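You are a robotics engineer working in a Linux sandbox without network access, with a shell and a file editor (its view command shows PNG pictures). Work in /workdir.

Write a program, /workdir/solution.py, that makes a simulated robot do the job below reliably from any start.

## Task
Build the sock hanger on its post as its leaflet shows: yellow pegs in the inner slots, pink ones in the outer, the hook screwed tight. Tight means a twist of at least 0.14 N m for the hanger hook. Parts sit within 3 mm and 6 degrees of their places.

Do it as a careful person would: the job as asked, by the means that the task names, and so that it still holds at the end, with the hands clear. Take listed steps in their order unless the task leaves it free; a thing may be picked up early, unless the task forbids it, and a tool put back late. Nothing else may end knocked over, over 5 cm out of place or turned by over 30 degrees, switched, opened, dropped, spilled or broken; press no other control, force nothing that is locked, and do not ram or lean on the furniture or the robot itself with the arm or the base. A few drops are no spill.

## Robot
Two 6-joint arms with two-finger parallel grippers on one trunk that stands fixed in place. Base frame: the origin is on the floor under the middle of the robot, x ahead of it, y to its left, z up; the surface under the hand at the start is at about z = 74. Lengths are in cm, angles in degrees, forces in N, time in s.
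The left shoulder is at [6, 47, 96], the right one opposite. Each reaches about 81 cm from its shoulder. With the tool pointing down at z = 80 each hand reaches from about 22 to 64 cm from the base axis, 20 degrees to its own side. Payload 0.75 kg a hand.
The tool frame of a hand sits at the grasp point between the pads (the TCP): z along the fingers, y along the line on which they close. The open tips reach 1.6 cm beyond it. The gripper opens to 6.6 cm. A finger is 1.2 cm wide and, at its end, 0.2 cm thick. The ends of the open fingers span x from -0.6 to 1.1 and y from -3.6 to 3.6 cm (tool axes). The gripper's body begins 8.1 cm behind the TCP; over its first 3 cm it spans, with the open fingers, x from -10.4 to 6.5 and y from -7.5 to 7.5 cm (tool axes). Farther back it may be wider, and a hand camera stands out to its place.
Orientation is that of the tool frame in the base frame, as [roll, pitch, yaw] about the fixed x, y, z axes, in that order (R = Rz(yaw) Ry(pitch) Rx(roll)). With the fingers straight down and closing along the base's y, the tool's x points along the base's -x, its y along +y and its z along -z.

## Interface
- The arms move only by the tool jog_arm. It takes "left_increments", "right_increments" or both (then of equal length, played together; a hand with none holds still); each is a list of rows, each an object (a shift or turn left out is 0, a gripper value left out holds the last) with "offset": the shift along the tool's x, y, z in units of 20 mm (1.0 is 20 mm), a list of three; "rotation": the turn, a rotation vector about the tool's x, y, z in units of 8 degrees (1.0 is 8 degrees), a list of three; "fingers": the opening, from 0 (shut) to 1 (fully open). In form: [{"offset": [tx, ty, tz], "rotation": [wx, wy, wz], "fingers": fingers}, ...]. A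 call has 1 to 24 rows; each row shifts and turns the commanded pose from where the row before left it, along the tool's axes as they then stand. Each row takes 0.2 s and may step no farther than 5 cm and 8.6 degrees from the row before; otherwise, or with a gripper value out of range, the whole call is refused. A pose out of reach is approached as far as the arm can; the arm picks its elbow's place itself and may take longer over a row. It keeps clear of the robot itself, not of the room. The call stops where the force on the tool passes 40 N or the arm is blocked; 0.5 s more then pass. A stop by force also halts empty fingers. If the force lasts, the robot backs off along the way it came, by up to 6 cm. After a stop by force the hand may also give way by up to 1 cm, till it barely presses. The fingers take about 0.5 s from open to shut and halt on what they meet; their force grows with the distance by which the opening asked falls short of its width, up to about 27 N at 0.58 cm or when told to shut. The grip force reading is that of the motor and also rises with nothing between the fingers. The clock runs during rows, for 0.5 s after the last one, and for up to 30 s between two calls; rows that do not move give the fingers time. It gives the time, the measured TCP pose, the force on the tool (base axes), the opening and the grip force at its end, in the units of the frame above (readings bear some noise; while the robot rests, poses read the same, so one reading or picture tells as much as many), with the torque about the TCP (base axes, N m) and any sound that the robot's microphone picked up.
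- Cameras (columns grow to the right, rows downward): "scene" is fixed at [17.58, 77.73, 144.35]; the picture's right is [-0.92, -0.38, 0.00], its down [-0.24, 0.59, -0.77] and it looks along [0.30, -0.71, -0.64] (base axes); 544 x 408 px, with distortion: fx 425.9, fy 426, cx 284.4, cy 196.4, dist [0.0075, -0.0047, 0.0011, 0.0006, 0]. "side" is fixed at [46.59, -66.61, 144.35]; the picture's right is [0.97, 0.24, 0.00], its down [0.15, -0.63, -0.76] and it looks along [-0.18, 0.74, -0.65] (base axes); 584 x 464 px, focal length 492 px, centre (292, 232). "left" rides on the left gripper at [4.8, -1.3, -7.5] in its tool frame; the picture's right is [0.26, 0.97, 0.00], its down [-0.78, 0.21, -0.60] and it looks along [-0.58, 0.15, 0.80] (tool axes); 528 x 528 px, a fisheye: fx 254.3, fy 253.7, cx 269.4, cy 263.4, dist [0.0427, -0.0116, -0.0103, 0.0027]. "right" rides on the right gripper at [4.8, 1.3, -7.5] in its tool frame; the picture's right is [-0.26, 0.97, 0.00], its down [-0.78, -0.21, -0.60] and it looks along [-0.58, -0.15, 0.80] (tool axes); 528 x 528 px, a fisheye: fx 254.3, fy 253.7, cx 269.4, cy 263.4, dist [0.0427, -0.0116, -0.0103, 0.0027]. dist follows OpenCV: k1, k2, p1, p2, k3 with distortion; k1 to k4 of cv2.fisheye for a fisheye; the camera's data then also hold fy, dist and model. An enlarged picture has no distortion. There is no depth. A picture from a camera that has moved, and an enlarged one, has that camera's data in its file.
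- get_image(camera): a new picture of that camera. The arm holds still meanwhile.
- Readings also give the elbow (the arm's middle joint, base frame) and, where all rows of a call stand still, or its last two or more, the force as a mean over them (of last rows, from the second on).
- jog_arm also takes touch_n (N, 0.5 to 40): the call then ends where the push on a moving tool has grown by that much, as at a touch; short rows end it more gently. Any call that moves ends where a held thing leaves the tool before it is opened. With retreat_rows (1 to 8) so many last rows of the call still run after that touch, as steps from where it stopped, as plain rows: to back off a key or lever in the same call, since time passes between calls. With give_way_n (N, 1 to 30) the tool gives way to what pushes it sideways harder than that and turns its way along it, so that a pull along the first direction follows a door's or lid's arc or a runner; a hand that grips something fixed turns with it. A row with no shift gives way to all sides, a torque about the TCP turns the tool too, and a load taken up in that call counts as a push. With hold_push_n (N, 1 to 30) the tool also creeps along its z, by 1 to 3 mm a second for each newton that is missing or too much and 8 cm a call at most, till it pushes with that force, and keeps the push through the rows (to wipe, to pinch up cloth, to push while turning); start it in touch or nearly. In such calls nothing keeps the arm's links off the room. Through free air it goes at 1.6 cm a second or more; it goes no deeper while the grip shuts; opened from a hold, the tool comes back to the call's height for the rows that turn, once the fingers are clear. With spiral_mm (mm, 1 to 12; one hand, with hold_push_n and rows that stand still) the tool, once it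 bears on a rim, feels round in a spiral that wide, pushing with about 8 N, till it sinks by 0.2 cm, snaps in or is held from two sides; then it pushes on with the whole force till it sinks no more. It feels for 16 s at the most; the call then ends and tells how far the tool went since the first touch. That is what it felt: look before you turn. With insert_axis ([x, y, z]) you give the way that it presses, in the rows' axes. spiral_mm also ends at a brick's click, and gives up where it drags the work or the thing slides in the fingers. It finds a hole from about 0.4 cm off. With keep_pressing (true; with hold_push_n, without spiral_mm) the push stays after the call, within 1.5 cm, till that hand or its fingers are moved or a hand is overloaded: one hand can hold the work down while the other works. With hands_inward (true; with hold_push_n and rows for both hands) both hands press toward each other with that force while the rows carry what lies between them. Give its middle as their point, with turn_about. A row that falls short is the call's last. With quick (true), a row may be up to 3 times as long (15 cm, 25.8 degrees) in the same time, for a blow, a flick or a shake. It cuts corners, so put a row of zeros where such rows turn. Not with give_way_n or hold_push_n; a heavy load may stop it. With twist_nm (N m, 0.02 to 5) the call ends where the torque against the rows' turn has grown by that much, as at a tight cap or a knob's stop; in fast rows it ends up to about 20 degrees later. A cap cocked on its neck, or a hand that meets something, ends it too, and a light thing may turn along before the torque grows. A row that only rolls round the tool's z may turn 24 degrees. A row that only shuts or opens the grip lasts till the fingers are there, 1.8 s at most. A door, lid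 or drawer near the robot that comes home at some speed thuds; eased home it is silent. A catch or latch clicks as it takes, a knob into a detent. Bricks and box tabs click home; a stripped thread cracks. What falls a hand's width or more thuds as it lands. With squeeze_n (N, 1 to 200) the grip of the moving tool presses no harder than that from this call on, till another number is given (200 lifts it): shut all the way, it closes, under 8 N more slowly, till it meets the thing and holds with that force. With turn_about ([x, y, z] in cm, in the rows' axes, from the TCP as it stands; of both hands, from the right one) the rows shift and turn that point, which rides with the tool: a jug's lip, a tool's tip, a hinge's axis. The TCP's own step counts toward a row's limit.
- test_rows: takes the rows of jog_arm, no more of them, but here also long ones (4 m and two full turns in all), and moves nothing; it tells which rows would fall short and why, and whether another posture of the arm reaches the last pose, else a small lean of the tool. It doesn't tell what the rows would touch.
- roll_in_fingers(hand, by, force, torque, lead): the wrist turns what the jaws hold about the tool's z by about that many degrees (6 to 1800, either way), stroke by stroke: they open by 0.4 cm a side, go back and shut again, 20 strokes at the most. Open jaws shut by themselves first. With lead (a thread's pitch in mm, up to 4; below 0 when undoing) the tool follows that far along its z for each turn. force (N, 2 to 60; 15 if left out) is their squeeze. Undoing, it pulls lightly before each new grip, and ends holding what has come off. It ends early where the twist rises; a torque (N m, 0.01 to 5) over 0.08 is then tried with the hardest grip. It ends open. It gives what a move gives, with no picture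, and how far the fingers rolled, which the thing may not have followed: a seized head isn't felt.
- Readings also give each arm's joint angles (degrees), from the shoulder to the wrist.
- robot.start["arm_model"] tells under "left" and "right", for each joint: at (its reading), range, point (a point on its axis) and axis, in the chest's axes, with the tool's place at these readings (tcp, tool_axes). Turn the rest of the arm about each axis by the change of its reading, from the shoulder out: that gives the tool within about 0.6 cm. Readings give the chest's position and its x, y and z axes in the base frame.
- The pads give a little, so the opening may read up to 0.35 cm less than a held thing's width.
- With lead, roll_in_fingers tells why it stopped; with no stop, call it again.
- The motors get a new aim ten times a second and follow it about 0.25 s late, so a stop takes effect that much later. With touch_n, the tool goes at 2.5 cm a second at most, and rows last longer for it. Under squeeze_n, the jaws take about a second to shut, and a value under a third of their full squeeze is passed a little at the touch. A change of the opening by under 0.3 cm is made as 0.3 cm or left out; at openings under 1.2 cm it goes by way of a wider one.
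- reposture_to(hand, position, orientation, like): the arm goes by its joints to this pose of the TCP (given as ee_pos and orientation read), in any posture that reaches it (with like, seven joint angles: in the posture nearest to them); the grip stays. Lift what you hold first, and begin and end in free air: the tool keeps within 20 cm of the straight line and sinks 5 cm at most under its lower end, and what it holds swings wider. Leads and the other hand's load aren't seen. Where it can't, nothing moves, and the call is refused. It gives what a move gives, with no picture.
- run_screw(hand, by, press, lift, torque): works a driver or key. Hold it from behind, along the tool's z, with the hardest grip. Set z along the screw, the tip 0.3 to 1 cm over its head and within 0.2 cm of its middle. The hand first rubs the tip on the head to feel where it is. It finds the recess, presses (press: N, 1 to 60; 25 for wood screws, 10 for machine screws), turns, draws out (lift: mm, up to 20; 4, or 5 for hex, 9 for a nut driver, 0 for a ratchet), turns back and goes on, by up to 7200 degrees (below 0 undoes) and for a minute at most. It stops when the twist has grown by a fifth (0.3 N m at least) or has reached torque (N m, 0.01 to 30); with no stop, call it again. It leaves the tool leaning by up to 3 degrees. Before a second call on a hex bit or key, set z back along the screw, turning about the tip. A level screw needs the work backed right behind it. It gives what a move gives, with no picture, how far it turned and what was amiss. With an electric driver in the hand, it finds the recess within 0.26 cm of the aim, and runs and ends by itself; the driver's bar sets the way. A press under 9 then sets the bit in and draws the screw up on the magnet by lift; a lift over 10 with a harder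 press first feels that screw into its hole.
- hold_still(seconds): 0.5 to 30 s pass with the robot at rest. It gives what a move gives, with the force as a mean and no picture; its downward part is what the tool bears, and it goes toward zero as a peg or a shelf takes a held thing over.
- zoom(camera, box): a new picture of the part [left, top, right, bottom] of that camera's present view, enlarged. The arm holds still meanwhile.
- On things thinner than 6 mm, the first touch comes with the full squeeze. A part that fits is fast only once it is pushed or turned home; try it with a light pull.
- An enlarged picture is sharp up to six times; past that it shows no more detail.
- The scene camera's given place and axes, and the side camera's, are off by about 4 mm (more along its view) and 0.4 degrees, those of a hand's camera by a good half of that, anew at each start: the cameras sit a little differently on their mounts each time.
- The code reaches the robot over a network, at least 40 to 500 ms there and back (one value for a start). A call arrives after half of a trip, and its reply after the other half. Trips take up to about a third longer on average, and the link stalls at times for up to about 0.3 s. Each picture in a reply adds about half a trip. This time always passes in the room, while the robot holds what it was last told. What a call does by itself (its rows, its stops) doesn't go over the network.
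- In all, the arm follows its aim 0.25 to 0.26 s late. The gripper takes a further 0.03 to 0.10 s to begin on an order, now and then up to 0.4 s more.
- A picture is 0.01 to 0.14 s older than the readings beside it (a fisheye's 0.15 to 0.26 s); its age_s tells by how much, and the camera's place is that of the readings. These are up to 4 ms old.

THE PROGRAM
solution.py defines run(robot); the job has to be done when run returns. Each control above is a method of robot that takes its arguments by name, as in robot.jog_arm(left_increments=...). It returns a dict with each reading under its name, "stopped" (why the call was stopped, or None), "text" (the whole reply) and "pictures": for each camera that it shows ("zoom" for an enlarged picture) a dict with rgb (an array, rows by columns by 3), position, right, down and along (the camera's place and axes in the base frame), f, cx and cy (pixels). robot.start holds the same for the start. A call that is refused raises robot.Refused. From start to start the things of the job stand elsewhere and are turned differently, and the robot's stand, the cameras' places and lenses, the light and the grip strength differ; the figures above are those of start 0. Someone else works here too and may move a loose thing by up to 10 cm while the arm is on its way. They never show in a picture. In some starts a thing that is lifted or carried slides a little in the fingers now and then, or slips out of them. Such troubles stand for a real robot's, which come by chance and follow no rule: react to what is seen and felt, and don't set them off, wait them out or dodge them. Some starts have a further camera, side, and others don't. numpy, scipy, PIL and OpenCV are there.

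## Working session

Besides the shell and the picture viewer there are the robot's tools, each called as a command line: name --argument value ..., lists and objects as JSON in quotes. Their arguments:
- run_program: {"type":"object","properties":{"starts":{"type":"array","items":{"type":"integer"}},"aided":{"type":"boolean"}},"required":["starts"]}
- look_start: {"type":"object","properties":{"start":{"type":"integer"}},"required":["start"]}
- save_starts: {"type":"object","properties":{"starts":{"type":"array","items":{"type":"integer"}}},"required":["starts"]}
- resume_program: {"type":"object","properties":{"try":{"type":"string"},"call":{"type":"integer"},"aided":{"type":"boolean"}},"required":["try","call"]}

Start 0 reads:
t: 0.0
left_ee_pos: [28.11, 6.56, 105.54]
left_orientation: [179.3, -0.4, 179.8]
left_ft_force: [-0.4, -0.9, 0.9]
left_moment: [0.03, 0.02, 0.01]
left_grip_width: 6.61
left_grip_force: 0.1
left_joint angles: [61.3, 21.8, 0.0, 60.7, 0.1, 98.3, 61.1]
left_elbow: [13.99, 32.41, 121.6]
right_ee_pos: [31.16, -16.59, 110.35]
right_orientation: [-179.5, -0.5, -179.8]
right_ft_force: [0.8, 0.5, -0.3]
right_moment: [0.02, 0.0, 0.0]
right_grip_width: 6.61
right_grip_force: 0.1
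right_joint angles: [50.4, 8.3, 0.0, 71.1, 0.1, 101.3, 50.2]
right_elbow: [12.5, -39.08, 124.79]
chest position: [0.0, 0.0, 96.0]
chest axes: [[1.0, 0.0004, 0.0], [-0.0004, 1.0, 0.0], [0.0, 0.0, 1.0]]
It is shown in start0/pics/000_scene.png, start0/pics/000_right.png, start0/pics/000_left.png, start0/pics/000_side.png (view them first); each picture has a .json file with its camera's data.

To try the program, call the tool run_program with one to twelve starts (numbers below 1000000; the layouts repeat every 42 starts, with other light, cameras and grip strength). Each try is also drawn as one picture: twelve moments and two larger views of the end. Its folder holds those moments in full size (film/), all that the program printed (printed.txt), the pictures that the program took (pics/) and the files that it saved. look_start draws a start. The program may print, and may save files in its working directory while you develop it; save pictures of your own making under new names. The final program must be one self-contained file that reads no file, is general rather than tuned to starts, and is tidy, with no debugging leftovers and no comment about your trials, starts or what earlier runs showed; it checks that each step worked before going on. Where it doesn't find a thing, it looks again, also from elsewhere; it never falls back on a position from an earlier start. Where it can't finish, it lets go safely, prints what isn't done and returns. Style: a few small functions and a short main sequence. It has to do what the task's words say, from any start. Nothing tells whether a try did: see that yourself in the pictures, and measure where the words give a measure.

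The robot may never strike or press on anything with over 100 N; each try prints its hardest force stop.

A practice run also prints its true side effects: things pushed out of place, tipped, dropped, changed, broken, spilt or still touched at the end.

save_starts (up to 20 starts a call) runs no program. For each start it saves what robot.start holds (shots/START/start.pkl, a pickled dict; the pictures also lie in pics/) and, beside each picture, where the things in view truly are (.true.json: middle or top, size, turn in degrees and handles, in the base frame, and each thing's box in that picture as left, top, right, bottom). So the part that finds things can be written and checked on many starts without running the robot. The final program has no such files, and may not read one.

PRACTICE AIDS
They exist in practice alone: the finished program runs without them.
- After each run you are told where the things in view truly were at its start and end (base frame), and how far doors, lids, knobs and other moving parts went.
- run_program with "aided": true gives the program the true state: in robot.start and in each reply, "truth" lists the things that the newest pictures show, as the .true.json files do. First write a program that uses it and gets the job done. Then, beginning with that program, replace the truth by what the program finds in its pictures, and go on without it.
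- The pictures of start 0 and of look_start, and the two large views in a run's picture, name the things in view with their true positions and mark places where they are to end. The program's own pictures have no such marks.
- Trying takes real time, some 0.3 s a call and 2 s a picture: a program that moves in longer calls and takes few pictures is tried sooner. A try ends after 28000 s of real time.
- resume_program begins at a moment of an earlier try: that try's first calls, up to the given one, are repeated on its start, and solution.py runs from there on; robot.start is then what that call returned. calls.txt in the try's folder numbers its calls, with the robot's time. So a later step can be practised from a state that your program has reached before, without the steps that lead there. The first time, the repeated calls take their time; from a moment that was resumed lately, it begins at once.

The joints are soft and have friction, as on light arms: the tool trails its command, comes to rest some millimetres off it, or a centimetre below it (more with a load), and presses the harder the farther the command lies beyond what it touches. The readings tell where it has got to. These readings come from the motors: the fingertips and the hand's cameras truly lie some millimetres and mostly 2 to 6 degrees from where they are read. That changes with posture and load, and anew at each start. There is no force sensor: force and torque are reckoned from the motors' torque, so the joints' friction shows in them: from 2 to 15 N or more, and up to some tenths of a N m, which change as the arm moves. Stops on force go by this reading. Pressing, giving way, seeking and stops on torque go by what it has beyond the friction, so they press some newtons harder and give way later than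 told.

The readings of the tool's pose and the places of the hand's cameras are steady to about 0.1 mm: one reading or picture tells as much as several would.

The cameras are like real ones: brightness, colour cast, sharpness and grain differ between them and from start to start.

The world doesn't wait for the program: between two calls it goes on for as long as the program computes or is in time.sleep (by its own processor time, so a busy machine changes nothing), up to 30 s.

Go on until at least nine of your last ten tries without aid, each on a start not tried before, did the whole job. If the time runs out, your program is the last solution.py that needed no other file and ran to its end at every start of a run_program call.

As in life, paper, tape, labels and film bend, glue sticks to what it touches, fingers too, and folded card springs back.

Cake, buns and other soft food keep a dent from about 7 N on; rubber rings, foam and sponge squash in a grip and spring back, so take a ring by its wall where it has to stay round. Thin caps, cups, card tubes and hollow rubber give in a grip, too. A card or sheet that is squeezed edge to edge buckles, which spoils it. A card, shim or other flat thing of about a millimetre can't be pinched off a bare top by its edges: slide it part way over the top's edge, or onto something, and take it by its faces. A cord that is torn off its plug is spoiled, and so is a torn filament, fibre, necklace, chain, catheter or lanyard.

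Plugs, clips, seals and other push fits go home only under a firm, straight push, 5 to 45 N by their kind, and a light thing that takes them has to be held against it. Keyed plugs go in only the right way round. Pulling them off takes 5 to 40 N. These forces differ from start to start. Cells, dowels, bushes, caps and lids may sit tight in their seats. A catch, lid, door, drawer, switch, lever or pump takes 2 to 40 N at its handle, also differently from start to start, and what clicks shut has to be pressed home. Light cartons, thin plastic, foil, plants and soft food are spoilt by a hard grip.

```bash
cd /workdir; ls -laR . | head -50; cat start0/pics/*.json; nproc; free -g; python3 -V; pip list 2>/dev/null
```

```text
.:
total 16
drwxr-xr-x  4 agent agent 4096 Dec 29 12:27 .
drwxr-xr-x 22 root  root  4096 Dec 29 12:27 ..
drwxr-xr-x  2 agent agent 4096 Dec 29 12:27 pics
drwxr-xr-x  3 agent agent 4096 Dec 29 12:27 start0

./pics:
total 8
drwxr-xr-x 2 agent agent 4096 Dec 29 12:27 .
drwxr-xr-x 4 agent agent 4096 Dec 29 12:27 ..

./start0:
total 12
drwxr-xr-x 3 agent agent 4096 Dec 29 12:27 .
drwxr-xr-x 4 agent agent 4096 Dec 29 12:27 ..
drwxr-xr-x 2 agent agent 4096 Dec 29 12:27 pics

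./start0/pics:
total 1448
drwxr-xr-x 2 agent agent   4096 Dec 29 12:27 .
drwxr-xr-x 3 agent agent   4096 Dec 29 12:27 ..
-rw-r--r-- 1 agent agent    272 Jan  1  1970 000_left.json
-rw-r--r-- 1 agent agent 426262 Jan  1  1970 000_left.png
-rw-r--r-- 1 agent agent    273 Jan  1  1970 000_right.json
-rw-r--r-- 1 agent agent 324090 Jan  1  1970 000_right.png
-rw-r--r-- 1 agent agent    274 Jan  1  1970 000_scene.json
-rw-r--r-- 1 agent agent 308664 Jan  1  1970 000_scene.png
-rw-r--r-- 1 agent agent    195 Jan  1  1970 000_side.json
-rw-r--r-- 1 agent agent 387612 Jan  1  1970 000_side.png
{"position": [23.38, 5.18, 113.07], "right": [-0.2517, 0.9677, 0.0147], "down": [0.7809, 0.1941, 0.5936], "along": [0.5716, 0.1608, -0.8046], "f": 254.3, "cx": 269.4, "cy": 263.4, "fy": 253.7, "dist": [0.0427, -0.0116, -0.0103, 0.0027], "model": "fisheye", "age_s": 0.204}{"position": [26.52, -15.28, 117.91], "right": [0.2543, 0.9671, -0.0114], "down": [0.7813, -0.1985, 0.5918], "along": [0.57, -0.1593, -0.806], "f": 254.3, "cx": 269.4, "cy": 263.4, "fy": 253.7, "dist": [0.0427, -0.0116, -0.0103, 0.0027], "model": "fisheye", "age_s": 0.168}{"position": [17.58, 77.73, 144.35], "right": [-0.9236, -0.3832, 0.0], "down": [-0.244, 0.5881, -0.7711], "along": [0.2955, -0.7122, -0.6367], "f": 425.9, "cx": 284.4, "cy": 196.4, "fy": 426.0, "dist": [0.0075, -0.0047, 0.0011, 0.0006, 0], "model": "radial", "age_s": 0.121}{"position": [46.59, -66.61, 144.35], "right": [0.9713, 0.2377, 0.0], "down": [0.155, -0.6332, -0.7583], "along": [-0.1803, 0.7366, -0.6519], "f": 492.4, "cx": 292.0, "cy": 232.0, "age_s": 0.112}2
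               total        used        free      shared  buff/cache   available
Mem:               3           0           3           0           0           3
Swap:              0           0           0
Python 3.13.15
```

View /workdir/start0/pics/000_scene.png

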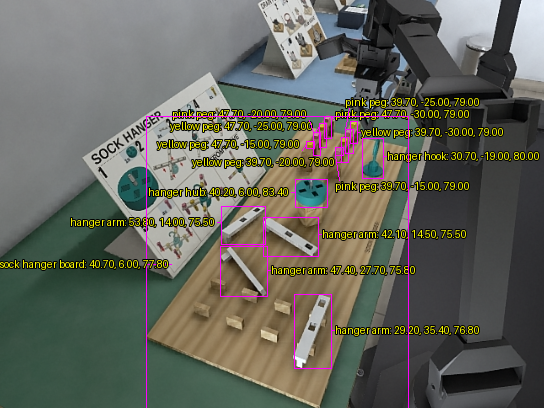

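View /workdir/start0/pics/000_right.png

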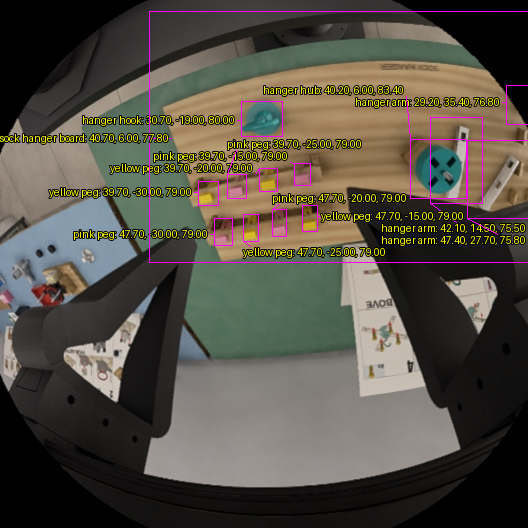

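View /workdir/start0/pics/000_left.png

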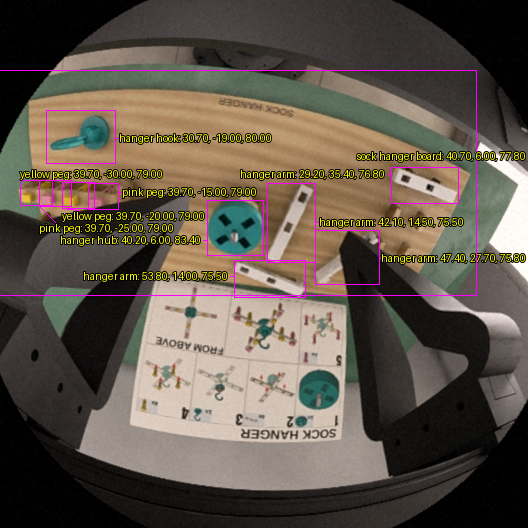

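View /workdir/start0/pics/000_side.png

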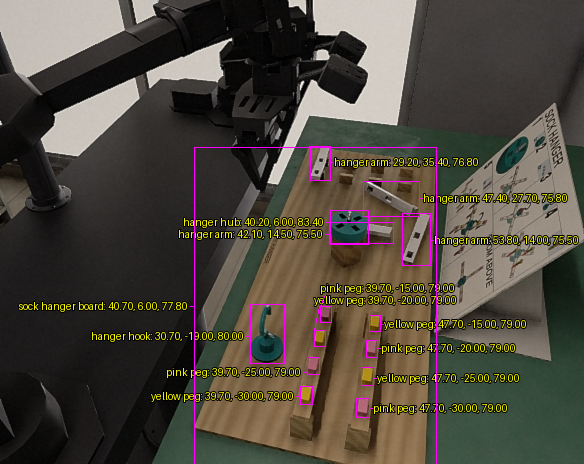

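save_starts --starts '[0,1,2,3,4,5,6,7,8,9,10,11,12,13,14,15,16,17,18,19]'

```text
shots/0: start.pkl, pics/000_scene.true.json, pics/000_right.true.json, pics/000_left.true.json, pics/000_side.true.json
shots/1: start.pkl, pics/000_scene.true.json, pics/000_right.true.json, pics/000_left.true.json, pics/000_side.true.json
shots/2: start.pkl, pics/000_scene.true.json, pics/000_right.true.json, pics/000_left.true.json, pics/000_side.true.json
shots/3: start.pkl, pics/000_scene.true.json, pics/000_right.true.json, pics/000_left.true.json, pics/000_side.true.json
shots/4: start.pkl, pics/000_scene.true.json, pics/000_right.true.json, pics/000_left.true.json, pics/000_side.true.json
shots/5: start.pkl, pics/000_scene.true.json, pics/000_right.true.json, pics/000_left.true.json, pics/000_side.true.json
shots/6: start.pkl, pics/000_scene.true.json, pics/000_right.true.json, pics/000_left.true.json, pics/000_side.true.json
shots/7: start.pkl, pics/000_scene.true.json, pics/000_right.true.json, pics/000_left.true.json, pics/000_side.true.json
shots/8: start.pkl, pics/000_scene.true.json, pics/000_right.true.json, pics/000_left.true.json, pics/000_side.true.json
shots/9: start.pkl, pics/000_scene.true.json, pics/000_right.true.json, pics/000_left.true.json, pics/000_side.true.json
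shots/10: start.pkl, pics/000_scene.true.json, pics/000_right.true.json, pics/000_left.true.json, pics/000_side.true.json
shots/11: start.pkl, pics/000_scene.true.json, pics/000_right.true.json, pics/000_left.true.json, pics/000_side.true.json
shots/12: start.pkl, pics/000_scene.true.json, pics/000_right.true.json, pics/000_left.true.json, pics/000_side.true.json
shots/13: start.pkl, pics/000_scene.true.json, pics/000_right.true.json, pics/000_left.true.json, pics/000_side.true.json
shots/14: start.pkl, pics/000_scene.true.json, pics/000_right.true.json, pics/000_left.true.json, pics/000_side.true.json
shots/15: start.pkl, pics/000_scene.true.json, pics/000_right.true.json, pics/000_left.true.json, pics/000_side.true.json
shots/16: start.pkl, pics/000_scene.true.json, pics/000_right.true.json, pics/000_left.true.json, pics/000_side.true.json
shots/17: start.pkl, pics/000_scene.true.json, pics/000_right.true.json, pics/000_left.true.json, pics/000_side.true.json
shots/18: start.pkl, pics/000_scene.true.json, pics/000_right.true.json, pics/000_left.true.json, pics/000_side.true.json
shots/19: start.pkl, pics/000_scene.true.json, pics/000_right.true.json, pics/000_left.true.json, pics/000_side.true.json
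```

look_start --start 1

```text
t: 0.0
left_ee_pos: [33.84, 9.91, 103.36]
left_orientation: [179.3, -0.6, 179.8]
left_ft_force: [0.0, 0.2, 0.1]
left_moment: [0.02, -0.02, 0.04]
left_grip_width: 6.6
left_grip_force: 0.0
left_joint angles: [53.1, 21.9, 0.0, 64.7, 0.1, 94.2, 52.9]
left_elbow: [16.0, 33.6, 121.6]
right_ee_pos: [32.96, -12.57, 103.4]
right_orientation: [-179.2, -0.6, -179.8]
right_ft_force: [0.3, 0.9, 0.3]
right_moment: [-0.01, -0.03, 0.0]
right_grip_width: 6.6
right_grip_force: 0.0
right_joint angles: [52.0, 16.2, 0.0, 73.4, 0.0, 91.4, 51.7]
right_elbow: [14.7, -35.9, 123.11]
chest position: [0.0, -0.02, 95.99]
chest axes: [[1.0, 0.0, 0.0], [0.0, 1.0, 0.0], [0.0, 0.0, 1.0]]
pictures: runs/002_start1/pics/000_scene.png, runs/002_start1/pics/000_right.png, runs/002_start1/pics/000_left.png, runs/002_start1/pics/000_side.png
```

```bash
cd /workdir; python3 -c "
import pickle,json
d=pickle.load(open('shots/0/start.pkl','rb'))
for k,v in d.items():
    if k=='pictures':
        for c,p in v.items(): print(c,{a:(b if a!='rgb' else b.shape) for a,b in p.items()})
    else: print(k,repr(v))
"; cat shots/0/pics/000_scene.true.json; ls shots/0/pics; python3 -c "import cv2,scipy,numpy,PIL;print(cv2.__version__,scipy.__version__,numpy.__version__)"; python3 -c "import matplotlib"; python3 -c "import torch"; which gcc g++ cc
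```

```text
stopped None
text 't: 0.0\nleft_ee_pos: [28.11, 6.56, 105.54]\nleft_orientation: [179.3, -0.4, 179.8]\nleft_ft_force: [-0.4, -0.9, 0.9]\nleft_moment: [0.03, 0.02, 0.01]\nleft_grip_width: 6.61\nleft_grip_force: 0.1\nleft_joint angles: [61.3, 21.8, 0.0, 60.7, 0.1, 98.3, 61.1]\nleft_elbow: [13.99, 32.41, 121.6]\nright_ee_pos: [31.16, -16.59, 110.35]\nright_orientation: [-179.5, -0.5, -179.8]\nright_ft_force: [0.8, 0.5, -0.3]\nright_moment: [0.02, 0.0, 0.0]\nright_grip_width: 6.61\nright_grip_force: 0.1\nright_joint angles: [50.4, 8.3, 0.0, 71.1, 0.1, 101.3, 50.2]\nright_elbow: [12.5, -39.08, 124.79]\nchest position: [0.0, 0.0, 96.0]\nchest axes: [[1.0, 0.0004, 0.0], [-0.0004, 1.0, 0.0], [0.0, 0.0, 1.0]]'
t 0.0
left_ee_pos [28.11, 6.56, 105.54]
left_orientation [179.3, -0.4, 179.8]
left_ft_force [-0.4, -0.9, 0.9]
left_moment [0.03, 0.02, 0.01]
left_grip_width 6.61
left_grip_force 0.1
left_joint angles [61.3, 21.8, 0.0, 60.7, 0.1, 98.3, 61.1]
left_elbow [13.99, 32.41, 121.6]
right_ee_pos [31.16, -16.59, 110.35]
right_orientation [-179.5, -0.5, -179.8]
right_ft_force [0.8, 0.5, -0.3]
right_moment [0.02, 0.0, 0.0]
right_grip_width 6.61
right_grip_force 0.1
right_joint angles [50.4, 8.3, 0.0, 71.1, 0.1, 101.3, 50.2]
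right_elbow [12.5, -39.08, 124.79]
chest position [0.0, 0.0, 96.0]
chest axes [[1.0, 0.0004, 0.0], [-0.0004, 1.0, 0.0], [0.0, 0.0, 1.0]]
scene {'position': array([ 17.58,  77.73, 144.35]), 'right': array([-0.9236, -0.3832,  0.    ]), 'down': array([-0.244 ,  0.5881, -0.7711]), 'along': array([ 0.2955, -0.7122, -0.6367]), 'f': 425.9, 'cx': 284.4, 'cy': 196.4, 'fy': 426.0, 'dist': array([ 0.0075, -0.0047,  0.0011,  0.0006,  0.    ]), 'model': 'radial', 'age_s': 0.121, 'rgb': (408, 544, 3)}
right {'position': array([ 26.52, -15.28, 117.91]), 'right': array([ 0.2543,  0.9671, -0.0114]), 'down': array([ 0.7813, -0.1985,  0.5918]), 'along': array([ 0.57  , -0.1593, -0.806 ]), 'f': 254.3, 'cx': 269.4, 'cy': 263.4, 'fy': 253.7, 'dist': array([ 0.0427, -0.0116, -0.0103,  0.0027]), 'model': 'fisheye', 'age_s': 0.168, 'rgb': (528, 528, 3)}
left {'position': array([ 23.38,   5.18, 113.07]), 'right': array([-0.2517,  0.9677,  0.0147]), 'down': array([0.7809, 0.1941, 0.5936]), 'along': array([ 0.5716,  0.1608, -0.8046]), 'f': 254.3, 'cx': 269.4, 'cy': 263.4, 'fy': 253.7, 'dist': array([ 0.0427, -0.0116, -0.0103,  0.0027]), 'model': 'fisheye', 'age_s': 0.204, 'rgb': (528, 528, 3)}
side {'position': array([ 46.59, -66.61, 144.35]), 'right': array([0.9713, 0.2377, 0.    ]), 'down': array([ 0.155 , -0.6332, -0.7583]), 'along': array([-0.1803,  0.7366, -0.6519]), 'f': 492.4, 'cx': 292.0, 'cy': 232.0, 'age_s': 0.112, 'rgb': (464, 584, 3)}
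arm_model {'left': {'at': [61.32, 21.82, 0.0, 60.74, 0.06, 98.34, 61.08], 'range': [[-175.0, 175.0], [-104.0, 70.0], [0.0, 0.0], [2.0, 178.0], [-175.0, 175.0], [-105.0, 126.0], [-175.0, 175.0]], 'point': [[6.0, 47.0, -4.81], [6.0, 47.0, 0.0], [6.0, 47.0, 0.0], [14.0, 32.37, 25.64], [23.52, 14.97, 28.23], [28.28, 6.27, 29.53], [28.19, 6.41, 19.05]], 'axis': [[0.0, 0.0, -1.0], [0.8773, 0.4799, 0.0], [0.0, 0.0, 0.0], [0.8773, 0.4799, 0.0], [-0.4759, 0.8699, -0.1296], [0.8774, 0.4798, -0.001], [0.0083, -0.0131, 0.9999]], 'slides': [False, False, False, False, False, False, False], 'tcp': [28.12, 6.53, 9.56], 'tool_axes': [[-1.0, 0.0034, 0.0076], [0.0035, 0.9999, 0.0131], [-0.0075, 0.0131, -0.9999]]}, 'right': {'at': [50.38, 8.32, 0.0, 71.13, 0.08, 101.32, 50.21], 'range': [[-175.0, 175.0], [-104.0, 70.0], [0.0, 0.0], [2.0, 178.0], [-175.0, 175.0], [-105.0, 126.0], [-175.0, 175.0]], 'point': [[6.0, -47.0, -4.8], [6.0, -47.0, 0.0], [6.0, -47.0, 0.0], [12.53, -39.12, 28.82], [25.06, -23.97, 32.49], [31.33, -16.4, 34.32], [31.23, -16.5, 23.85]], 'axis': [[0.0, 0.0, 1.0], [-0.7703, 0.6377, 0.0], [0.0, 0.0, 0.0], [-0.7703, 0.6377, 0.0], [0.6269, 0.7572, 0.1832], [-0.7704, 0.6375, 0.0013], [-0.0095, -0.0094, -0.9999]], 'slides': [False, False, False, False, False, False, False], 'tcp': [31.15, -16.59, 14.35], 'tool_axes': [[-1.0, -0.0025, 0.0087], [-0.0025, 1.0, -0.0094], [-0.0087, -0.0094, -0.9999]]}}
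{"time_s": 0.0, "things": [{"name": "hanger arm", "centre": [53.8, 14.0, 75.5], "size": [13.7, 2.2, 3.0], "yaw": -101.0, "tilt": 9, "foot_top_z": [72.9, 78.1], "box": [221, 206, 265, 244]}, {"name": "hanger arm", "centre": [42.1, 14.5, 75.5], "size": [13.7, 2.2, 3.0], "yaw": 168.0, "tilt": 9, "foot_top_z": [72.9, 78.1], "box": [263, 217, 318, 256]}, {"name": "hanger arm", "centre": [47.4, 27.7, 75.8], "size": [13.7, 2.2, 3.0], "yaw": 146.0, "tilt": 72, "foot_top_z": [74.3, 77.3], "box": [220, 246, 267, 296]}, {"name": "hanger arm", "centre": [29.2, 35.4, 76.8], "size": [13.7, 2.2, 3.0], "yaw": -90.0, "tilt": 0, "foot_top_z": [75.3, 78.3], "box": [294, 294, 331, 368]}, {"name": "yellow peg", "centre": [47.7, -15.0, 79.0], "size": [2.2, 1.4, 7.0], "yaw": -90.0, "tilt": 0, "foot_top_z": [75.5, 82.5], "box": [306, 141, 314, 148]}, {"name": "yellow peg", "centre": [47.7, -25.0, 79.0], "size": [2.2, 1.4, 7.0], "yaw": -90.0, "tilt": 0, "foot_top_z": [75.5, 82.5], "box": [319, 123, 326, 147]}, {"name": "yellow peg", "centre": [39.7, -30.0, 79.0], "size": [2.2, 1.4, 7.0], "yaw": -90.0, "tilt": 0, "foot_top_z": [75.5, 82.5], "box": [350, 121, 357, 143]}, {"name": "yellow peg", "centre": [39.7, -20.0, 79.0], "size": [2.2, 1.4, 7.0], "yaw": -90.0, "tilt": 0, "foot_top_z": [75.5, 82.5], "box": [341, 137, 348, 162]}, {"name": "pink peg", "centre": [47.7, -20.0, 79.0], "size": [2.2, 1.4, 7.0], "yaw": -90.0, "tilt": 0, "foot_top_z": [75.5, 82.5], "box": [313, 132, 320, 155]}, {"name": "pink peg", "centre": [47.7, -30.0, 79.0], "size": [2.2, 1.4, 7.0], "yaw": -90.0, "tilt": 0, "foot_top_z": [75.5, 82.5], "box": [324, 116, 331, 138]}, {"name": "pink peg", "centre": [39.7, -15.0, 79.0], "size": [2.2, 1.4, 7.0], "yaw": -90.0, "tilt": 0, "foot_top_z": [75.5, 82.5], "box": [335, 147, 343, 155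]}, {"name": "pink peg", "centre": [39.7, -25.0, 79.0], "size": [2.2, 1.4, 7.0], "yaw": -90.0, "tilt": 0, "foot_top_z": [75.5, 82.5], "box": [345, 129, 353, 153]}, {"name": "hanger hook", "centre": [30.7, -19.0, 80.0], "size": [5.6, 5.6, 10.2], "yaw": -90.0, "tilt": 0, "foot_top_z": [74.9, 85.1], "box": [362, 138, 383, 178]}, {"name": "hanger hub", "centre": [40.2, 6.0, 83.4], "size": [7.2, 7.2, 7.0], "yaw": -45.0, "tilt": 0, "foot_top_z": [79.9, 86.9], "box": [295, 179, 327, 207]}, {"name": "sock hanger board", "centre": [40.7, 6.0, 77.8], "size": [82.0, 33.6, 7.6], "yaw": -90.0, "tilt": 0, "foot_top_z": [74.0, 81.6], "box": [146, 116, 408, 409]}]}000_left.json
000_left.png
000_left.true.json
000_right.json
000_right.png
000_right.true.json
000_scene.json
000_scene.png
000_scene.true.json
000_side.json
000_side.png
000_side.true.json
4.12.0 1.16.1 2.3.5Traceback (most recent call last):
  File "<string>", line 1, in <module>
    import matplotlib
ModuleNotFoundError: No module named 'matplotlib'
Traceback (most recent call last):
  File "<string>", line 1, in <module>
    import torch
ModuleNotFoundError: No module named 'torch'
which: no gcc in (/usr/local/sbin:/usr/local/bin:/usr/sbin:/usr/bin:/sbin:/bin)
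which: no g++ in (/usr/local/sbin:/usr/local/bin:/usr/sbin:/usr/bin:/sbin:/bin)
which: no cc in (/usr/local/sbin:/usr/local/bin:/usr/sbin:/usr/bin:/sbin:/bin)
```

View /workdir/runs/002_start1/pics/000_scene.png

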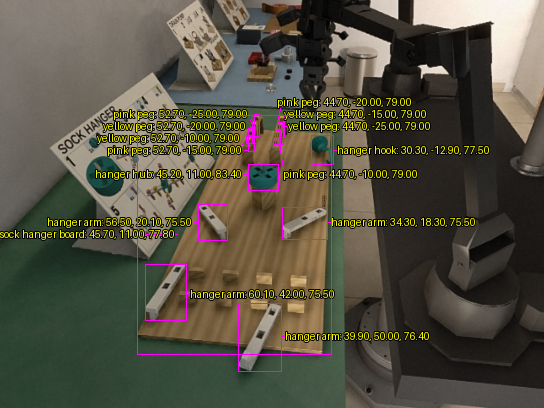

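save_starts --starts '[20,21,22,23,24,25,26,27,28,29,30,31,32,33,34,35,36,37,38,39]'

```text
shots/20: start.pkl, pics/000_scene.true.json, pics/000_right.true.json, pics/000_left.true.json, pics/000_side.true.json
shots/21: start.pkl, pics/000_scene.true.json, pics/000_right.true.json, pics/000_left.true.json, pics/000_side.true.json
shots/22: start.pkl, pics/000_scene.true.json, pics/000_right.true.json, pics/000_left.true.json, pics/000_side.true.json
shots/23: start.pkl, pics/000_scene.true.json, pics/000_right.true.json, pics/000_left.true.json, pics/000_side.true.json
shots/24: start.pkl, pics/000_scene.true.json, pics/000_right.true.json, pics/000_left.true.json, pics/000_side.true.json
shots/25: start.pkl, pics/000_scene.true.json, pics/000_right.true.json, pics/000_left.true.json, pics/000_side.true.json
shots/26: start.pkl, pics/000_scene.true.json, pics/000_right.true.json, pics/000_left.true.json, pics/000_side.true.json
shots/27: start.pkl, pics/000_scene.true.json, pics/000_right.true.json, pics/000_left.true.json, pics/000_side.true.json
shots/28: start.pkl, pics/000_scene.true.json, pics/000_right.true.json, pics/000_left.true.json, pics/000_side.true.json
shots/29: start.pkl, pics/000_scene.true.json, pics/000_right.true.json, pics/000_left.true.json, pics/000_side.true.json
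shots/30: start.pkl, pics/000_scene.true.json, pics/000_right.true.json, pics/000_left.true.json, pics/000_side.true.json
shots/31: start.pkl, pics/000_scene.true.json, pics/000_right.true.json, pics/000_left.true.json, pics/000_side.true.json
shots/32: start.pkl, pics/000_scene.true.json, pics/000_right.true.json, pics/000_left.true.json, pics/000_side.true.json
shots/33: start.pkl, pics/000_scene.true.json, pics/000_right.true.json, pics/000_left.true.json, pics/000_side.true.json
shots/34: start.pkl, pics/000_scene.true.json, pics/000_right.true.json, pics/000_left.true.json, pics/000_side.true.json
shots/35: start.pkl, pics/000_scene.true.json, pics/000_right.true.json, pics/000_left.true.json, pics/000_side.true.json
shots/36: start.pkl, pics/000_scene.true.json, pics/000_right.true.json, pics/000_left.true.json, pics/000_side.true.json
shots/37: start.pkl, pics/000_scene.true.json, pics/000_right.true.json, pics/000_left.true.json, pics/000_side.true.json
shots/38: start.pkl, pics/000_scene.true.json, pics/000_right.true.json, pics/000_left.true.json, pics/000_side.true.json
shots/39: start.pkl, pics/000_scene.true.json, pics/000_right.true.json, pics/000_left.true.json, pics/000_side.true.json
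```

```bash
cd /workdir; cat > summ.py <<'E'
import json,glob,pickle,sys,os
for s in range(int(sys.argv[1]),int(sys.argv[2])):
    if not os.path.exists(f'shots/{s}'): continue
    d=pickle.load(open(f'shots/{s}/start.pkl','rb'))
    th={}
    for f in glob.glob(f'shots/{s}/pics/*.true.json'):
        for t in json.load(open(f))['things']:
            th[(t['name'],tuple(t['centre']))]=t
    print('==',s,list(d['pictures']),d['left_ee_pos'],d['right_ee_pos'],d['chest position'])
    for k,t in sorted(th.items()):
        if 'peg' in t['name'] and t['tilt']==0 : continue
        print('   ',t['name'],t['centre'],t['size'],t['yaw'],t['tilt'],t['foot_top_z'], {a:b for a,b in t.items() if a not in('name','centre','size','yaw','tilt','foot_top_z','box')})
    print('    pegs',[(t['name'][0],*t['centre'],t['yaw']) for k,t in sorted(th.items()) if 'peg' in t['name']])
E
python3 summ.py 0 14
```

```text
== 0 ['scene', 'right', 'left', 'side'] [28.11, 6.56, 105.54] [31.16, -16.59, 110.35] [0.0, 0.0, 96.0]
    hanger arm [29.2, 35.4, 76.8] [13.7, 2.2, 3.0] -90.0 0 [75.3, 78.3] {}
    hanger arm [42.1, 14.5, 75.5] [13.7, 2.2, 3.0] 168.0 9 [72.9, 78.1] {}
    hanger arm [47.4, 27.7, 75.8] [13.7, 2.2, 3.0] 146.0 72 [74.3, 77.3] {}
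    hanger arm [53.8, 14.0, 75.5] [13.7, 2.2, 3.0] -101.0 9 [72.9, 78.1] {}
    hanger hook [30.7, -19.0, 80.0] [5.6, 5.6, 10.2] -90.0 0 [74.9, 85.1] {}
    hanger hub [40.2, 6.0, 83.4] [7.2, 7.2, 7.0] -45.0 0 [79.9, 86.9] {}
    sock hanger board [40.7, 6.0, 77.8] [82.0, 33.6, 7.6] -90.0 0 [74.0, 81.6] {}
    pegs [('p', 39.7, -25.0, 79.0, -90.0), ('p', 39.7, -15.0, 79.0, -90.0), ('p', 47.7, -30.0, 79.0, -90.0), ('p', 47.7, -20.0, 79.0, -90.0), ('y', 39.7, -30.0, 79.0, -90.0), ('y', 39.7, -20.0, 79.0, -90.0), ('y', 47.7, -25.0, 79.0, -90.0), ('y', 47.7, -15.0, 79.0, -90.0)]
== 1 ['scene', 'right', 'left', 'side'] [33.84, 9.91, 103.36] [32.96, -12.57, 103.4] [0.0, -0.02, 95.99]
    hanger arm [34.3, 18.3, 75.5] [13.7, 2.2, 3.0] -128.0 9 [72.9, 78.1] {}
    hanger arm [39.9, 50.0, 76.4] [13.7, 2.2, 3.0] -106.0 180 [74.9, 77.9] {}
    hanger arm [56.5, 20.1, 75.5] [13.7, 2.2, 3.0] -54.0 9 [72.9, 78.1] {}
    hanger arm [60.1, 42.0, 75.5] [13.7, 2.2, 3.0] -94.0 9 [72.9, 78.1] {}
    hanger hook [30.3, -12.9, 77.5] [5.6, 5.6, 10.2] 114.0 92 [74.6, 80.5] {}
    hanger hub [45.2, 11.0, 83.4] [7.2, 7.2, 7.0] -45.0 0 [79.9, 86.9] {}
    sock hanger board [45.7, 11.0, 77.8] [82.0, 33.6, 7.6] -90.0 0 [74.0, 81.6] {}
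    pegs [('p', 44.7, -20.0, 79.0, -90.0), ('p', 44.7, -10.0, 79.0, -90.0), ('p', 52.7, -25.0, 79.0, -90.0), ('p', 52.7, -15.0, 79.0, -90.0), ('y', 44.7, -25.0, 79.0, -90.0), ('y', 44.7, -15.0, 79.0, -90.0), ('y', 52.7, -20.0, 79.0, -90.0), ('y', 52.7, -10.0, 79.0, -90.0)]
== 2 ['scene', 'right', 'left', 'side'] [27.68, 8.2, 109.89] [43.88, -34.23, 103.51] [-0.02, 0.03, 95.99]
    hanger arm [33.6, 30.4, 75.1] [13.7, 2.2, 3.0] -112.0 13 [72.1, 78.2] {}
    hanger arm [46.2, 25.3, 76.8] [13.7, 2.2, 3.0] -90.0 0 [75.3, 78.3] {}
    hanger arm [63.1, -0.3, 75.5] [13.7, 2.2, 3.0] -94.0 9 [72.9, 78.1] {}
    hanger arm [70.6, 27.5, 75.5] [13.7, 2.2, 3.0] 82.0 180 [74.0, 77.0] {}
    hanger hook [36.6, -30.0, 77.2] [5.6, 5.6, 10.2] 157.0 85 [74.0, 80.4] {}
    hanger hub [50.2, -4.0, 83.4] [7.2, 7.2, 7.0] -45.0 0 [79.9, 86.9] {}
    sock hanger board [50.7, -4.0, 77.8] [82.0, 33.6, 7.6] -90.0 0 [74.0, 81.6] {}
    pegs [('p', 49.7, -35.0, 79.0, -90.0), ('p', 49.7, -25.0, 79.0, -90.0), ('p', 57.7, -40.0, 79.0, -90.0), ('p', 57.7, -30.0, 79.0, -90.0), ('y', 49.7, -40.0, 79.0, -90.0), ('y', 49.7, -30.0, 79.0, -90.0), ('y', 57.7, -35.0, 79.0, -90.0), ('y', 57.7, -25.0, 79.0, -90.0)]
== 3 ['scene', 'right', 'left', 'side'] [34.31, 8.08, 103.36] [35.6, -21.7, 103.51] [-0.0, 0.0, 96.01]
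    hanger arm [37.0, 35.0, 76.7] [13.7, 2.2, 3.0] -16.0 7 [74.8, 78.6] {}
    hanger arm [41.6, 18.2, 75.5] [13.7, 2.2, 3.0] -71.0 9 [72.9, 78.1] {}
    hanger arm [48.2, 30.3, 76.8] [13.7, 2.2, 3.0] -90.0 0 [75.3, 78.3] {}
    hanger arm [58.4, 24.5, 75.5] [13.7, 2.2, 3.0] 87.0 9 [72.9, 78.1] {}
    hanger hook [32.3, -21.0, 77.5] [5.6, 5.6, 10.2] 52.0 92 [74.6, 80.5] {}
    hanger hub [45.2, 1.0, 83.4] [7.2, 7.2, 7.0] -45.0 0 [79.9, 86.9] {}
    sock hanger board [45.7, 1.0, 77.8] [82.0, 33.6, 7.6] -90.0 0 [74.0, 81.6] {}
    pegs [('p', 44.7, -30.0, 79.0, -90.0), ('p', 44.7, -20.0, 79.0, -90.0), ('p', 52.7, -35.0, 79.0, -90.0), ('p', 52.7, -25.0, 79.0, -90.0), ('y', 44.7, -35.0, 79.0, -90.0), ('y', 44.7, -25.0, 79.0, -90.0), ('y', 52.7, -30.0, 79.0, -90.0), ('y', 52.7, -20.0, 79.0, -90.0)]
== 4 ['scene', 'right', 'left', 'side'] [28.15, 6.46, 109.08] [40.06, -36.68, 110.1] [-0.01, -0.02, 95.99]
    hanger arm [35.1, 31.4, 76.0] [13.7, 2.2, 3.0] 113.0 90 [74.9, 77.1] {}
    hanger arm [41.8, 19.3, 76.1] [13.7, 2.2, 3.0] -90.0 14 [73.0, 79.3] {}
    hanger arm [52.6, 13.8, 75.5] [13.7, 2.2, 3.0] -179.0 9 [72.9, 78.1] {}
    hanger arm [52.7, 32.2, 75.8] [13.7, 2.2, 3.0] 121.0 17 [72.5, 79.2] {}
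    hanger hook [37.4, -30.7, 77.5] [5.6, 5.6, 10.2] 46.0 92 [74.6, 80.5] {}
    hanger hub [45.2, -4.0, 83.4] [7.2, 7.2, 7.0] -45.0 0 [79.9, 86.9] {}
    sock hanger board [45.7, -4.0, 77.8] [82.0, 33.6, 7.6] -90.0 0 [74.0, 81.6] {}
    pegs [('p', 44.7, -35.0, 79.0, -90.0), ('p', 44.7, -25.0, 79.0, -90.0), ('p', 52.7, -40.0, 79.0, -90.0), ('p', 52.7, -30.0, 79.0, -90.0), ('y', 44.7, -40.0, 79.0, -90.0), ('y', 44.7, -30.0, 79.0, -90.0), ('y', 52.7, -35.0, 79.0, -90.0), ('y', 52.7, -25.0, 79.0, -90.0)]
== 5 ['scene', 'right', 'left', 'side'] [34.41, 7.6, 103.34] [26.27, -12.04, 108.97] [-0.01, -0.01, 96.0]
    hanger arm [41.2, 30.3, 76.8] [13.7, 2.2, 3.0] -90.0 0 [75.3, 78.3] {}
    hanger arm [42.7, 9.7, 75.5] [13.7, 2.2, 3.0] -116.0 9 [72.9, 78.1] {}
    hanger arm [51.0, 26.3, 76.0] [13.7, 2.2, 3.0] -73.0 90 [74.9, 77.1] {}
    hanger arm [59.1, 40.9, 75.1] [13.7, 2.2, 3.0] 55.0 13 [72.1, 78.2] {}
    hanger hook [32.7, -23.3, 77.5] [5.6, 5.6, 10.2] 46.0 92 [74.6, 80.5] {}
    hanger hub [45.2, 1.0, 83.4] [7.2, 7.2, 7.0] -45.0 0 [79.9, 86.9] {}
    sock hanger board [45.7, 1.0, 77.8] [82.0, 33.6, 7.6] -90.0 0 [74.0, 81.6] {}
    sock hanger leaflet [73.3, 2.4, 87.3] [42.0, 19.3, 26.5] -91.0 0 [74.0, 100.5] {}
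    pegs [('p', 44.7, -30.0, 79.0, -90.0), ('p', 44.7, -20.0, 79.0, -90.0), ('p', 52.7, -35.0, 79.0, -90.0), ('p', 52.7, -25.0, 79.0, -90.0), ('y', 44.7, -35.0, 79.0, -90.0), ('y', 44.7, -25.0, 79.0, -90.0), ('y', 52.7, -30.0, 79.0, -90.0), ('y', 52.7, -20.0, 79.0, -90.0)]
== 6 ['scene', 'right', 'left', 'side'] [33.43, 11.17, 103.4] [30.59, -17.72, 108.22] [-0.0, 0.01, 95.99]
    hanger arm [34.7, 40.6, 75.4] [13.7, 2.2, 3.0] 178.0 10 [72.7, 78.1] {}
    hanger arm [36.8, 30.2, 76.0] [13.7, 2.2, 3.0] 5.0 90 [74.9, 77.1] {}
    hanger arm [53.6, 8.4, 75.5] [13.7, 2.2, 3.0] -93.0 9 [72.9, 78.1] {}
    hanger arm [57.0, 37.5, 75.8] [13.7, 2.2, 3.0] 64.0 17 [72.4, 79.2] {}
    hanger hook [31.7, -22.0, 77.5] [5.6, 5.6, 10.2] 90.0 92 [74.6, 80.5] {}
    hanger hub [45.2, 1.0, 83.4] [7.2, 7.2, 7.0] -45.0 0 [79.9, 86.9] {}
    sock hanger board [45.7, 1.0, 77.8] [82.0, 33.6, 7.6] -90.0 0 [74.0, 81.6] {}
    pegs [('p', 44.7, -30.0, 79.0, -90.0), ('p', 44.7, -20.0, 79.0, -90.0), ('p', 52.7, -35.0, 79.0, -90.0), ('p', 52.7, -25.0, 79.0, -90.0), ('y', 44.7, -35.0, 79.0, -90.0), ('y', 44.7, -25.0, 79.0, -90.0), ('y', 52.7, -30.0, 79.0, -90.0), ('y', 52.7, -20.0, 79.0, -90.0)]
== 7 ['scene', 'right', 'left', 'side'] [27.39, 9.28, 110.19] [28.68, -75.27, 102.86] [-0.02, -0.01, 96.01]
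    hanger arm [39.6, 23.6, 76.4] [13.7, 2.2, 3.0] -177.0 180 [74.9, 77.9] {}
    hanger arm [47.1, 16.3, 75.5] [13.7, 2.2, 3.0] 134.0 9 [72.9, 78.1] {}
    hanger arm [52.8, 30.7, 76.8] [13.7, 2.2, 3.0] -111.0 0 [75.3, 78.3] {}
    hanger arm [60.5, 24.3, 76.7] [13.7, 2.2, 3.0] 94.0 3 [74.9, 78.5] {}
    hanger hook [39.3, -23.3, 77.5] [5.6, 5.6, 10.2] -2.0 92 [74.6, 80.5] {}
    hanger hub [50.2, 1.0, 83.4] [7.2, 7.2, 7.0] -45.0 0 [79.9, 86.9] {}
    new impeller [58.9, -77.0, 75.2] [4.0, 4.0, 2.5] -90.0 0 [74.0, 76.5] {}
    sock hanger board [50.7, 1.0, 77.8] [82.0, 33.6, 7.6] -90.0 0 [74.0, 81.6] {}
    pegs [('p', 49.7, -30.0, 79.0, -90.0), ('p', 49.7, -20.0, 79.0, -90.0), ('p', 57.7, -35.0, 79.0, -90.0), ('p', 57.7, -25.0, 79.0, -90.0), ('y', 49.7, -35.0, 79.0, -90.0), ('y', 49.7, -25.0, 79.0, -90.0), ('y', 57.7, -30.0, 79.0, -90.0), ('y', 57.7, -20.0, 79.0, -90.0)]
== 8 ['scene', 'right', 'left', 'side'] [27.88, 7.52, 106.56] [35.68, -21.62, 103.47] [-0.01, 0.01, 96.0]
    hanger arm [49.2, 8.3, 75.5] [13.7, 2.2, 3.0] -31.0 9 [72.9, 78.1] {}
    hanger arm [54.6, 35.4, 75.3] [13.7, 2.2, 3.0] -118.0 45 [73.5, 77.2] {}
    hanger arm [55.2, 25.3, 76.0] [13.7, 2.2, 3.0] -173.0 90 [74.9, 77.1] {}
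    hanger arm [64.6, 9.7, 75.5] [13.7, 2.2, 3.0] 40.0 9 [72.9, 78.1] {}
    hanger hook [39.6, -28.0, 77.5] [5.6, 5.6, 10.2] -97.0 92 [74.6, 80.5] {}
    hanger hub [55.2, -4.0, 83.4] [7.2, 7.2, 7.0] -45.0 0 [79.9, 86.9] {}
    sock hanger board [55.7, -4.0, 77.8] [82.0, 33.6, 7.6] -90.0 0 [74.0, 81.6] {}
    pegs [('p', 54.7, -35.0, 79.0, -90.0), ('p', 54.7, -25.0, 79.0, -90.0), ('p', 62.7, -40.0, 79.0, -90.0), ('p', 62.7, -30.0, 79.0, -90.0), ('y', 54.7, -40.0, 79.0, -90.0), ('y', 54.7, -30.0, 79.0, -90.0), ('y', 62.7, -35.0, 79.0, -90.0), ('y', 62.7, -25.0, 79.0, -90.0)]
== 9 ['scene', 'right', 'left', 'side'] [32.49, 13.8, 103.43] [33.97, -9.2, 103.34] [0.0, -0.0, 95.99]
    hanger arm [34.8, 23.8, 75.1] [13.7, 2.2, 3.0] -129.0 13 [72.1, 78.2] {}
    hanger arm [45.9, 41.0, 76.8] [13.7, 2.2, 3.0] -105.0 0 [75.3, 78.3] {}
    hanger arm [53.6, 25.1, 75.5] [13.7, 2.2, 3.0] 45.0 9 [72.9, 78.1] {}
    hanger arm [67.3, 46.1, 75.0] [13.7, 2.2, 3.0] -174.0 5 [72.9, 77.1] {}
    hanger hook [42.6, -14.1, 77.5] [5.6, 5.6, 10.2] 164.0 92 [74.6, 80.5] {}
    hanger hub [50.2, 11.0, 83.4] [7.2, 7.2, 7.0] -45.0 0 [79.9, 86.9] {}
    sock hanger board [50.7, 11.0, 77.8] [82.0, 33.6, 7.6] -90.0 0 [74.0, 81.6] {}
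    pegs [('p', 49.7, -20.0, 79.0, -90.0), ('p', 49.7, -10.0, 79.0, -90.0), ('p', 57.7, -25.0, 79.0, -90.0), ('p', 57.7, -15.0, 79.0, -90.0), ('y', 49.7, -25.0, 79.0, -90.0), ('y', 49.7, -15.0, 79.0, -90.0), ('y', 57.7, -20.0, 79.0, -90.0), ('y', 57.7, -10.0, 79.0, -90.0)]
== 10 ['scene', 'right', 'left', 'side'] [34.76, 5.6, 103.31] [28.73, -75.28, 102.75] [-0.02, 0.02, 96.01]
    hanger arm [43.1, 40.4, 76.0] [13.7, 2.2, 3.0] -163.0 90 [74.9, 77.1] {}
    hanger arm [48.0, 12.1, 75.5] [13.7, 2.2, 3.0] -134.0 9 [72.9, 78.1] {}
    hanger arm [55.4, 27.0, 76.6] [13.7, 2.2, 3.0] 106.0 3 [74.9, 78.3] {}
    hanger arm [69.9, 28.2, 76.0] [13.7, 2.2, 3.0] -139.0 90 [74.9, 77.1] {}
    hanger hook [42.3, -24.0, 77.5] [5.6, 5.6, 10.2] -52.0 92 [74.6, 80.5] {}
    hanger hub [55.2, 1.0, 83.4] [7.2, 7.2, 7.0] -45.0 0 [79.9, 86.9] {}
    new impeller [63.9, -77.0, 75.2] [4.0, 4.0, 2.5] -90.0 0 [74.0, 76.5] {}
    sock hanger board [55.7, 1.0, 77.8] [82.0, 33.6, 7.6] -90.0 0 [74.0, 81.6] {}
    pegs [('p', 54.7, -30.0, 79.0, -90.0), ('p', 54.7, -20.0, 79.0, -90.0), ('p', 62.7, -35.0, 79.0, -90.0), ('p', 62.7, -25.0, 79.0, -90.0), ('y', 54.7, -35.0, 79.0, -90.0), ('y', 54.7, -25.0, 79.0, -90.0), ('y', 62.7, -30.0, 79.0, -90.0), ('y', 62.7, -20.0, 79.0, -90.0)]
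== 11 ['scene', 'right', 'left', 'side'] [33.53, 11.09, 103.39] [30.4, -18.09, 112.84] [0.01, 0.0, 95.99]
    hanger arm [36.7, 24.5, 75.1] [13.7, 2.2, 3.0] -168.0 13 [72.1, 78.2] {}
    hanger arm [41.5, 32.4, 76.8] [13.7, 2.2, 3.0] -160.0 0 [75.3, 78.3] {}
    hanger arm [53.5, 23.0, 75.5] [13.7, 2.2, 3.0] 179.0 9 [72.9, 78.1] {}
    hanger arm [61.3, 36.0, 76.4] [13.7, 2.2, 3.0] 175.0 180 [74.9, 77.9] {}
    hanger hook [42.1, -22.6, 77.5] [5.6, 5.6, 10.2] -15.0 92 [74.6, 80.5] {}
    hanger hub [50.2, 6.0, 83.4] [7.2, 7.2, 7.0] -45.0 0 [79.9, 86.9] {}
    sock hanger board [50.7, 6.0, 77.8] [82.0, 33.6, 7.6] -90.0 0 [74.0, 81.6] {}
    pegs [('p', 49.7, -25.0, 79.0, -90.0), ('p', 49.7, -15.0, 79.0, -90.0), ('p', 57.7, -30.0, 79.0, -90.0), ('p', 57.7, -20.0, 79.0, -90.0), ('y', 49.7, -30.0, 79.0, -90.0), ('y', 49.7, -20.0, 79.0, -90.0), ('y', 57.7, -25.0, 79.0, -90.0), ('y', 57.7, -15.0, 79.0, -90.0)]
== 12 ['scene', 'right', 'left', 'side'] [28.74, 2.66, 108.42] [37.56, -33.5, 110.13] [0.0, -0.01, 96.01]
    hanger arm [41.0, 21.3, 76.0] [13.7, 2.2, 3.0] -83.0 90 [74.9, 77.1] {}
    hanger arm [41.4, -3.8, 75.5] [13.7, 2.2, 3.0] -109.0 9 [72.9, 78.1] {}
    hanger arm [56.6, 20.5, 76.0] [13.7, 2.2, 3.0] -107.0 90 [74.9, 77.1] {}
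    hanger arm [67.0, 30.4, 75.1] [13.7, 2.2, 3.0] -5.0 13 [72.1, 78.2] {}
    hanger hook [44.8, -33.5, 77.5] [5.6, 5.6, 10.2] -36.0 92 [74.6, 80.5] {}
    hanger hub [50.2, -4.0, 83.4] [7.2, 7.2, 7.0] -45.0 0 [79.9, 86.9] {}
    sock hanger board [50.7, -4.0, 77.8] [82.0, 33.6, 7.6] -90.0 0 [74.0, 81.6] {}
    pegs [('p', 49.7, -35.0, 79.0, -90.0), ('p', 49.7, -25.0, 79.0, -90.0), ('p', 57.7, -40.0, 79.0, -90.0), ('p', 57.7, -30.0, 79.0, -90.0), ('y', 49.7, -40.0, 79.0, -90.0), ('y', 49.7, -30.0, 79.0, -90.0), ('y', 57.7, -35.0, 79.0, -90.0), ('y', 57.7, -25.0, 79.0, -90.0)]
== 13 ['scene', 'right', 'left', 'side'] [28.78, 1.17, 103.33] [38.08, -31.66, 106.47] [-0.0, 0.0, 96.0]
    hanger arm [29.8, 2.7, 76.0] [13.7, 2.2, 3.0] -138.0 90 [74.9, 77.1] {}
    hanger arm [41.2, 20.3, 76.8] [13.7, 2.2, 3.0] -90.0 0 [75.3, 78.3] {}
    hanger arm [49.4, 4.4, 75.5] [13.7, 2.2, 3.0] 16.0 9 [72.9, 78.1] {}
    hanger arm [55.5, 29.5, 75.0] [13.7, 2.2, 3.0] -60.0 5 [72.9, 77.1] {}
    hanger hook [30.9, -33.2, 77.5] [5.6, 5.6, 10.2] -177.0 93 [74.5, 80.5] {}
    hanger hub [45.2, -9.0, 83.4] [7.2, 7.2, 7.0] -45.0 0 [79.9, 86.9] {}
    sock hanger board [45.7, -9.0, 77.8] [82.0, 33.6, 7.6] -90.0 0 [74.0, 81.6] {}
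    pegs [('p', 44.7, -40.0, 79.0, -90.0), ('p', 44.7, -30.0, 79.0, -90.0), ('p', 52.7, -45.0, 79.0, -90.0), ('p', 52.7, -35.0, 79.0, -90.0), ('y', 44.7, -45.0, 79.0, -90.0), ('y', 44.7, -35.0, 79.0, -90.0), ('y', 52.7, -40.0, 79.0, -90.0), ('y', 52.7, -30.0, 79.0, -90.0)]
```

save_starts --starts '[40,41,42,43,44,45,84,85,126,127]'

```text
shots/40: start.pkl, pics/000_scene.true.json, pics/000_right.true.json, pics/000_left.true.json, pics/000_side.true.json
shots/41: start.pkl, pics/000_scene.true.json, pics/000_right.true.json, pics/000_left.true.json, pics/000_side.true.json
shots/42: start.pkl, pics/000_scene.true.json, pics/000_right.true.json, pics/000_left.true.json, pics/000_side.true.json
shots/43: start.pkl, pics/000_scene.true.json, pics/000_right.true.json, pics/000_left.true.json, pics/000_side.true.json
shots/44: start.pkl, pics/000_scene.true.json, pics/000_right.true.json, pics/000_left.true.json, pics/000_side.true.json
shots/45: start.pkl, pics/000_scene.true.json, pics/000_right.true.json, pics/000_left.true.json, pics/000_side.true.json
shots/84: start.pkl, pics/000_scene.true.json, pics/000_right.true.json, pics/000_left.true.json, pics/000_side.true.json
shots/85: start.pkl, pics/000_scene.true.json, pics/000_right.true.json, pics/000_left.true.json, pics/000_side.true.json
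shots/126: start.pkl, pics/000_scene.true.json, pics/000_right.true.json, pics/000_left.true.json, pics/000_side.true.json
shots/127: start.pkl, pics/000_scene.true.json, pics/000_right.true.json, pics/000_left.true.json, pics/000_side.true.json
```

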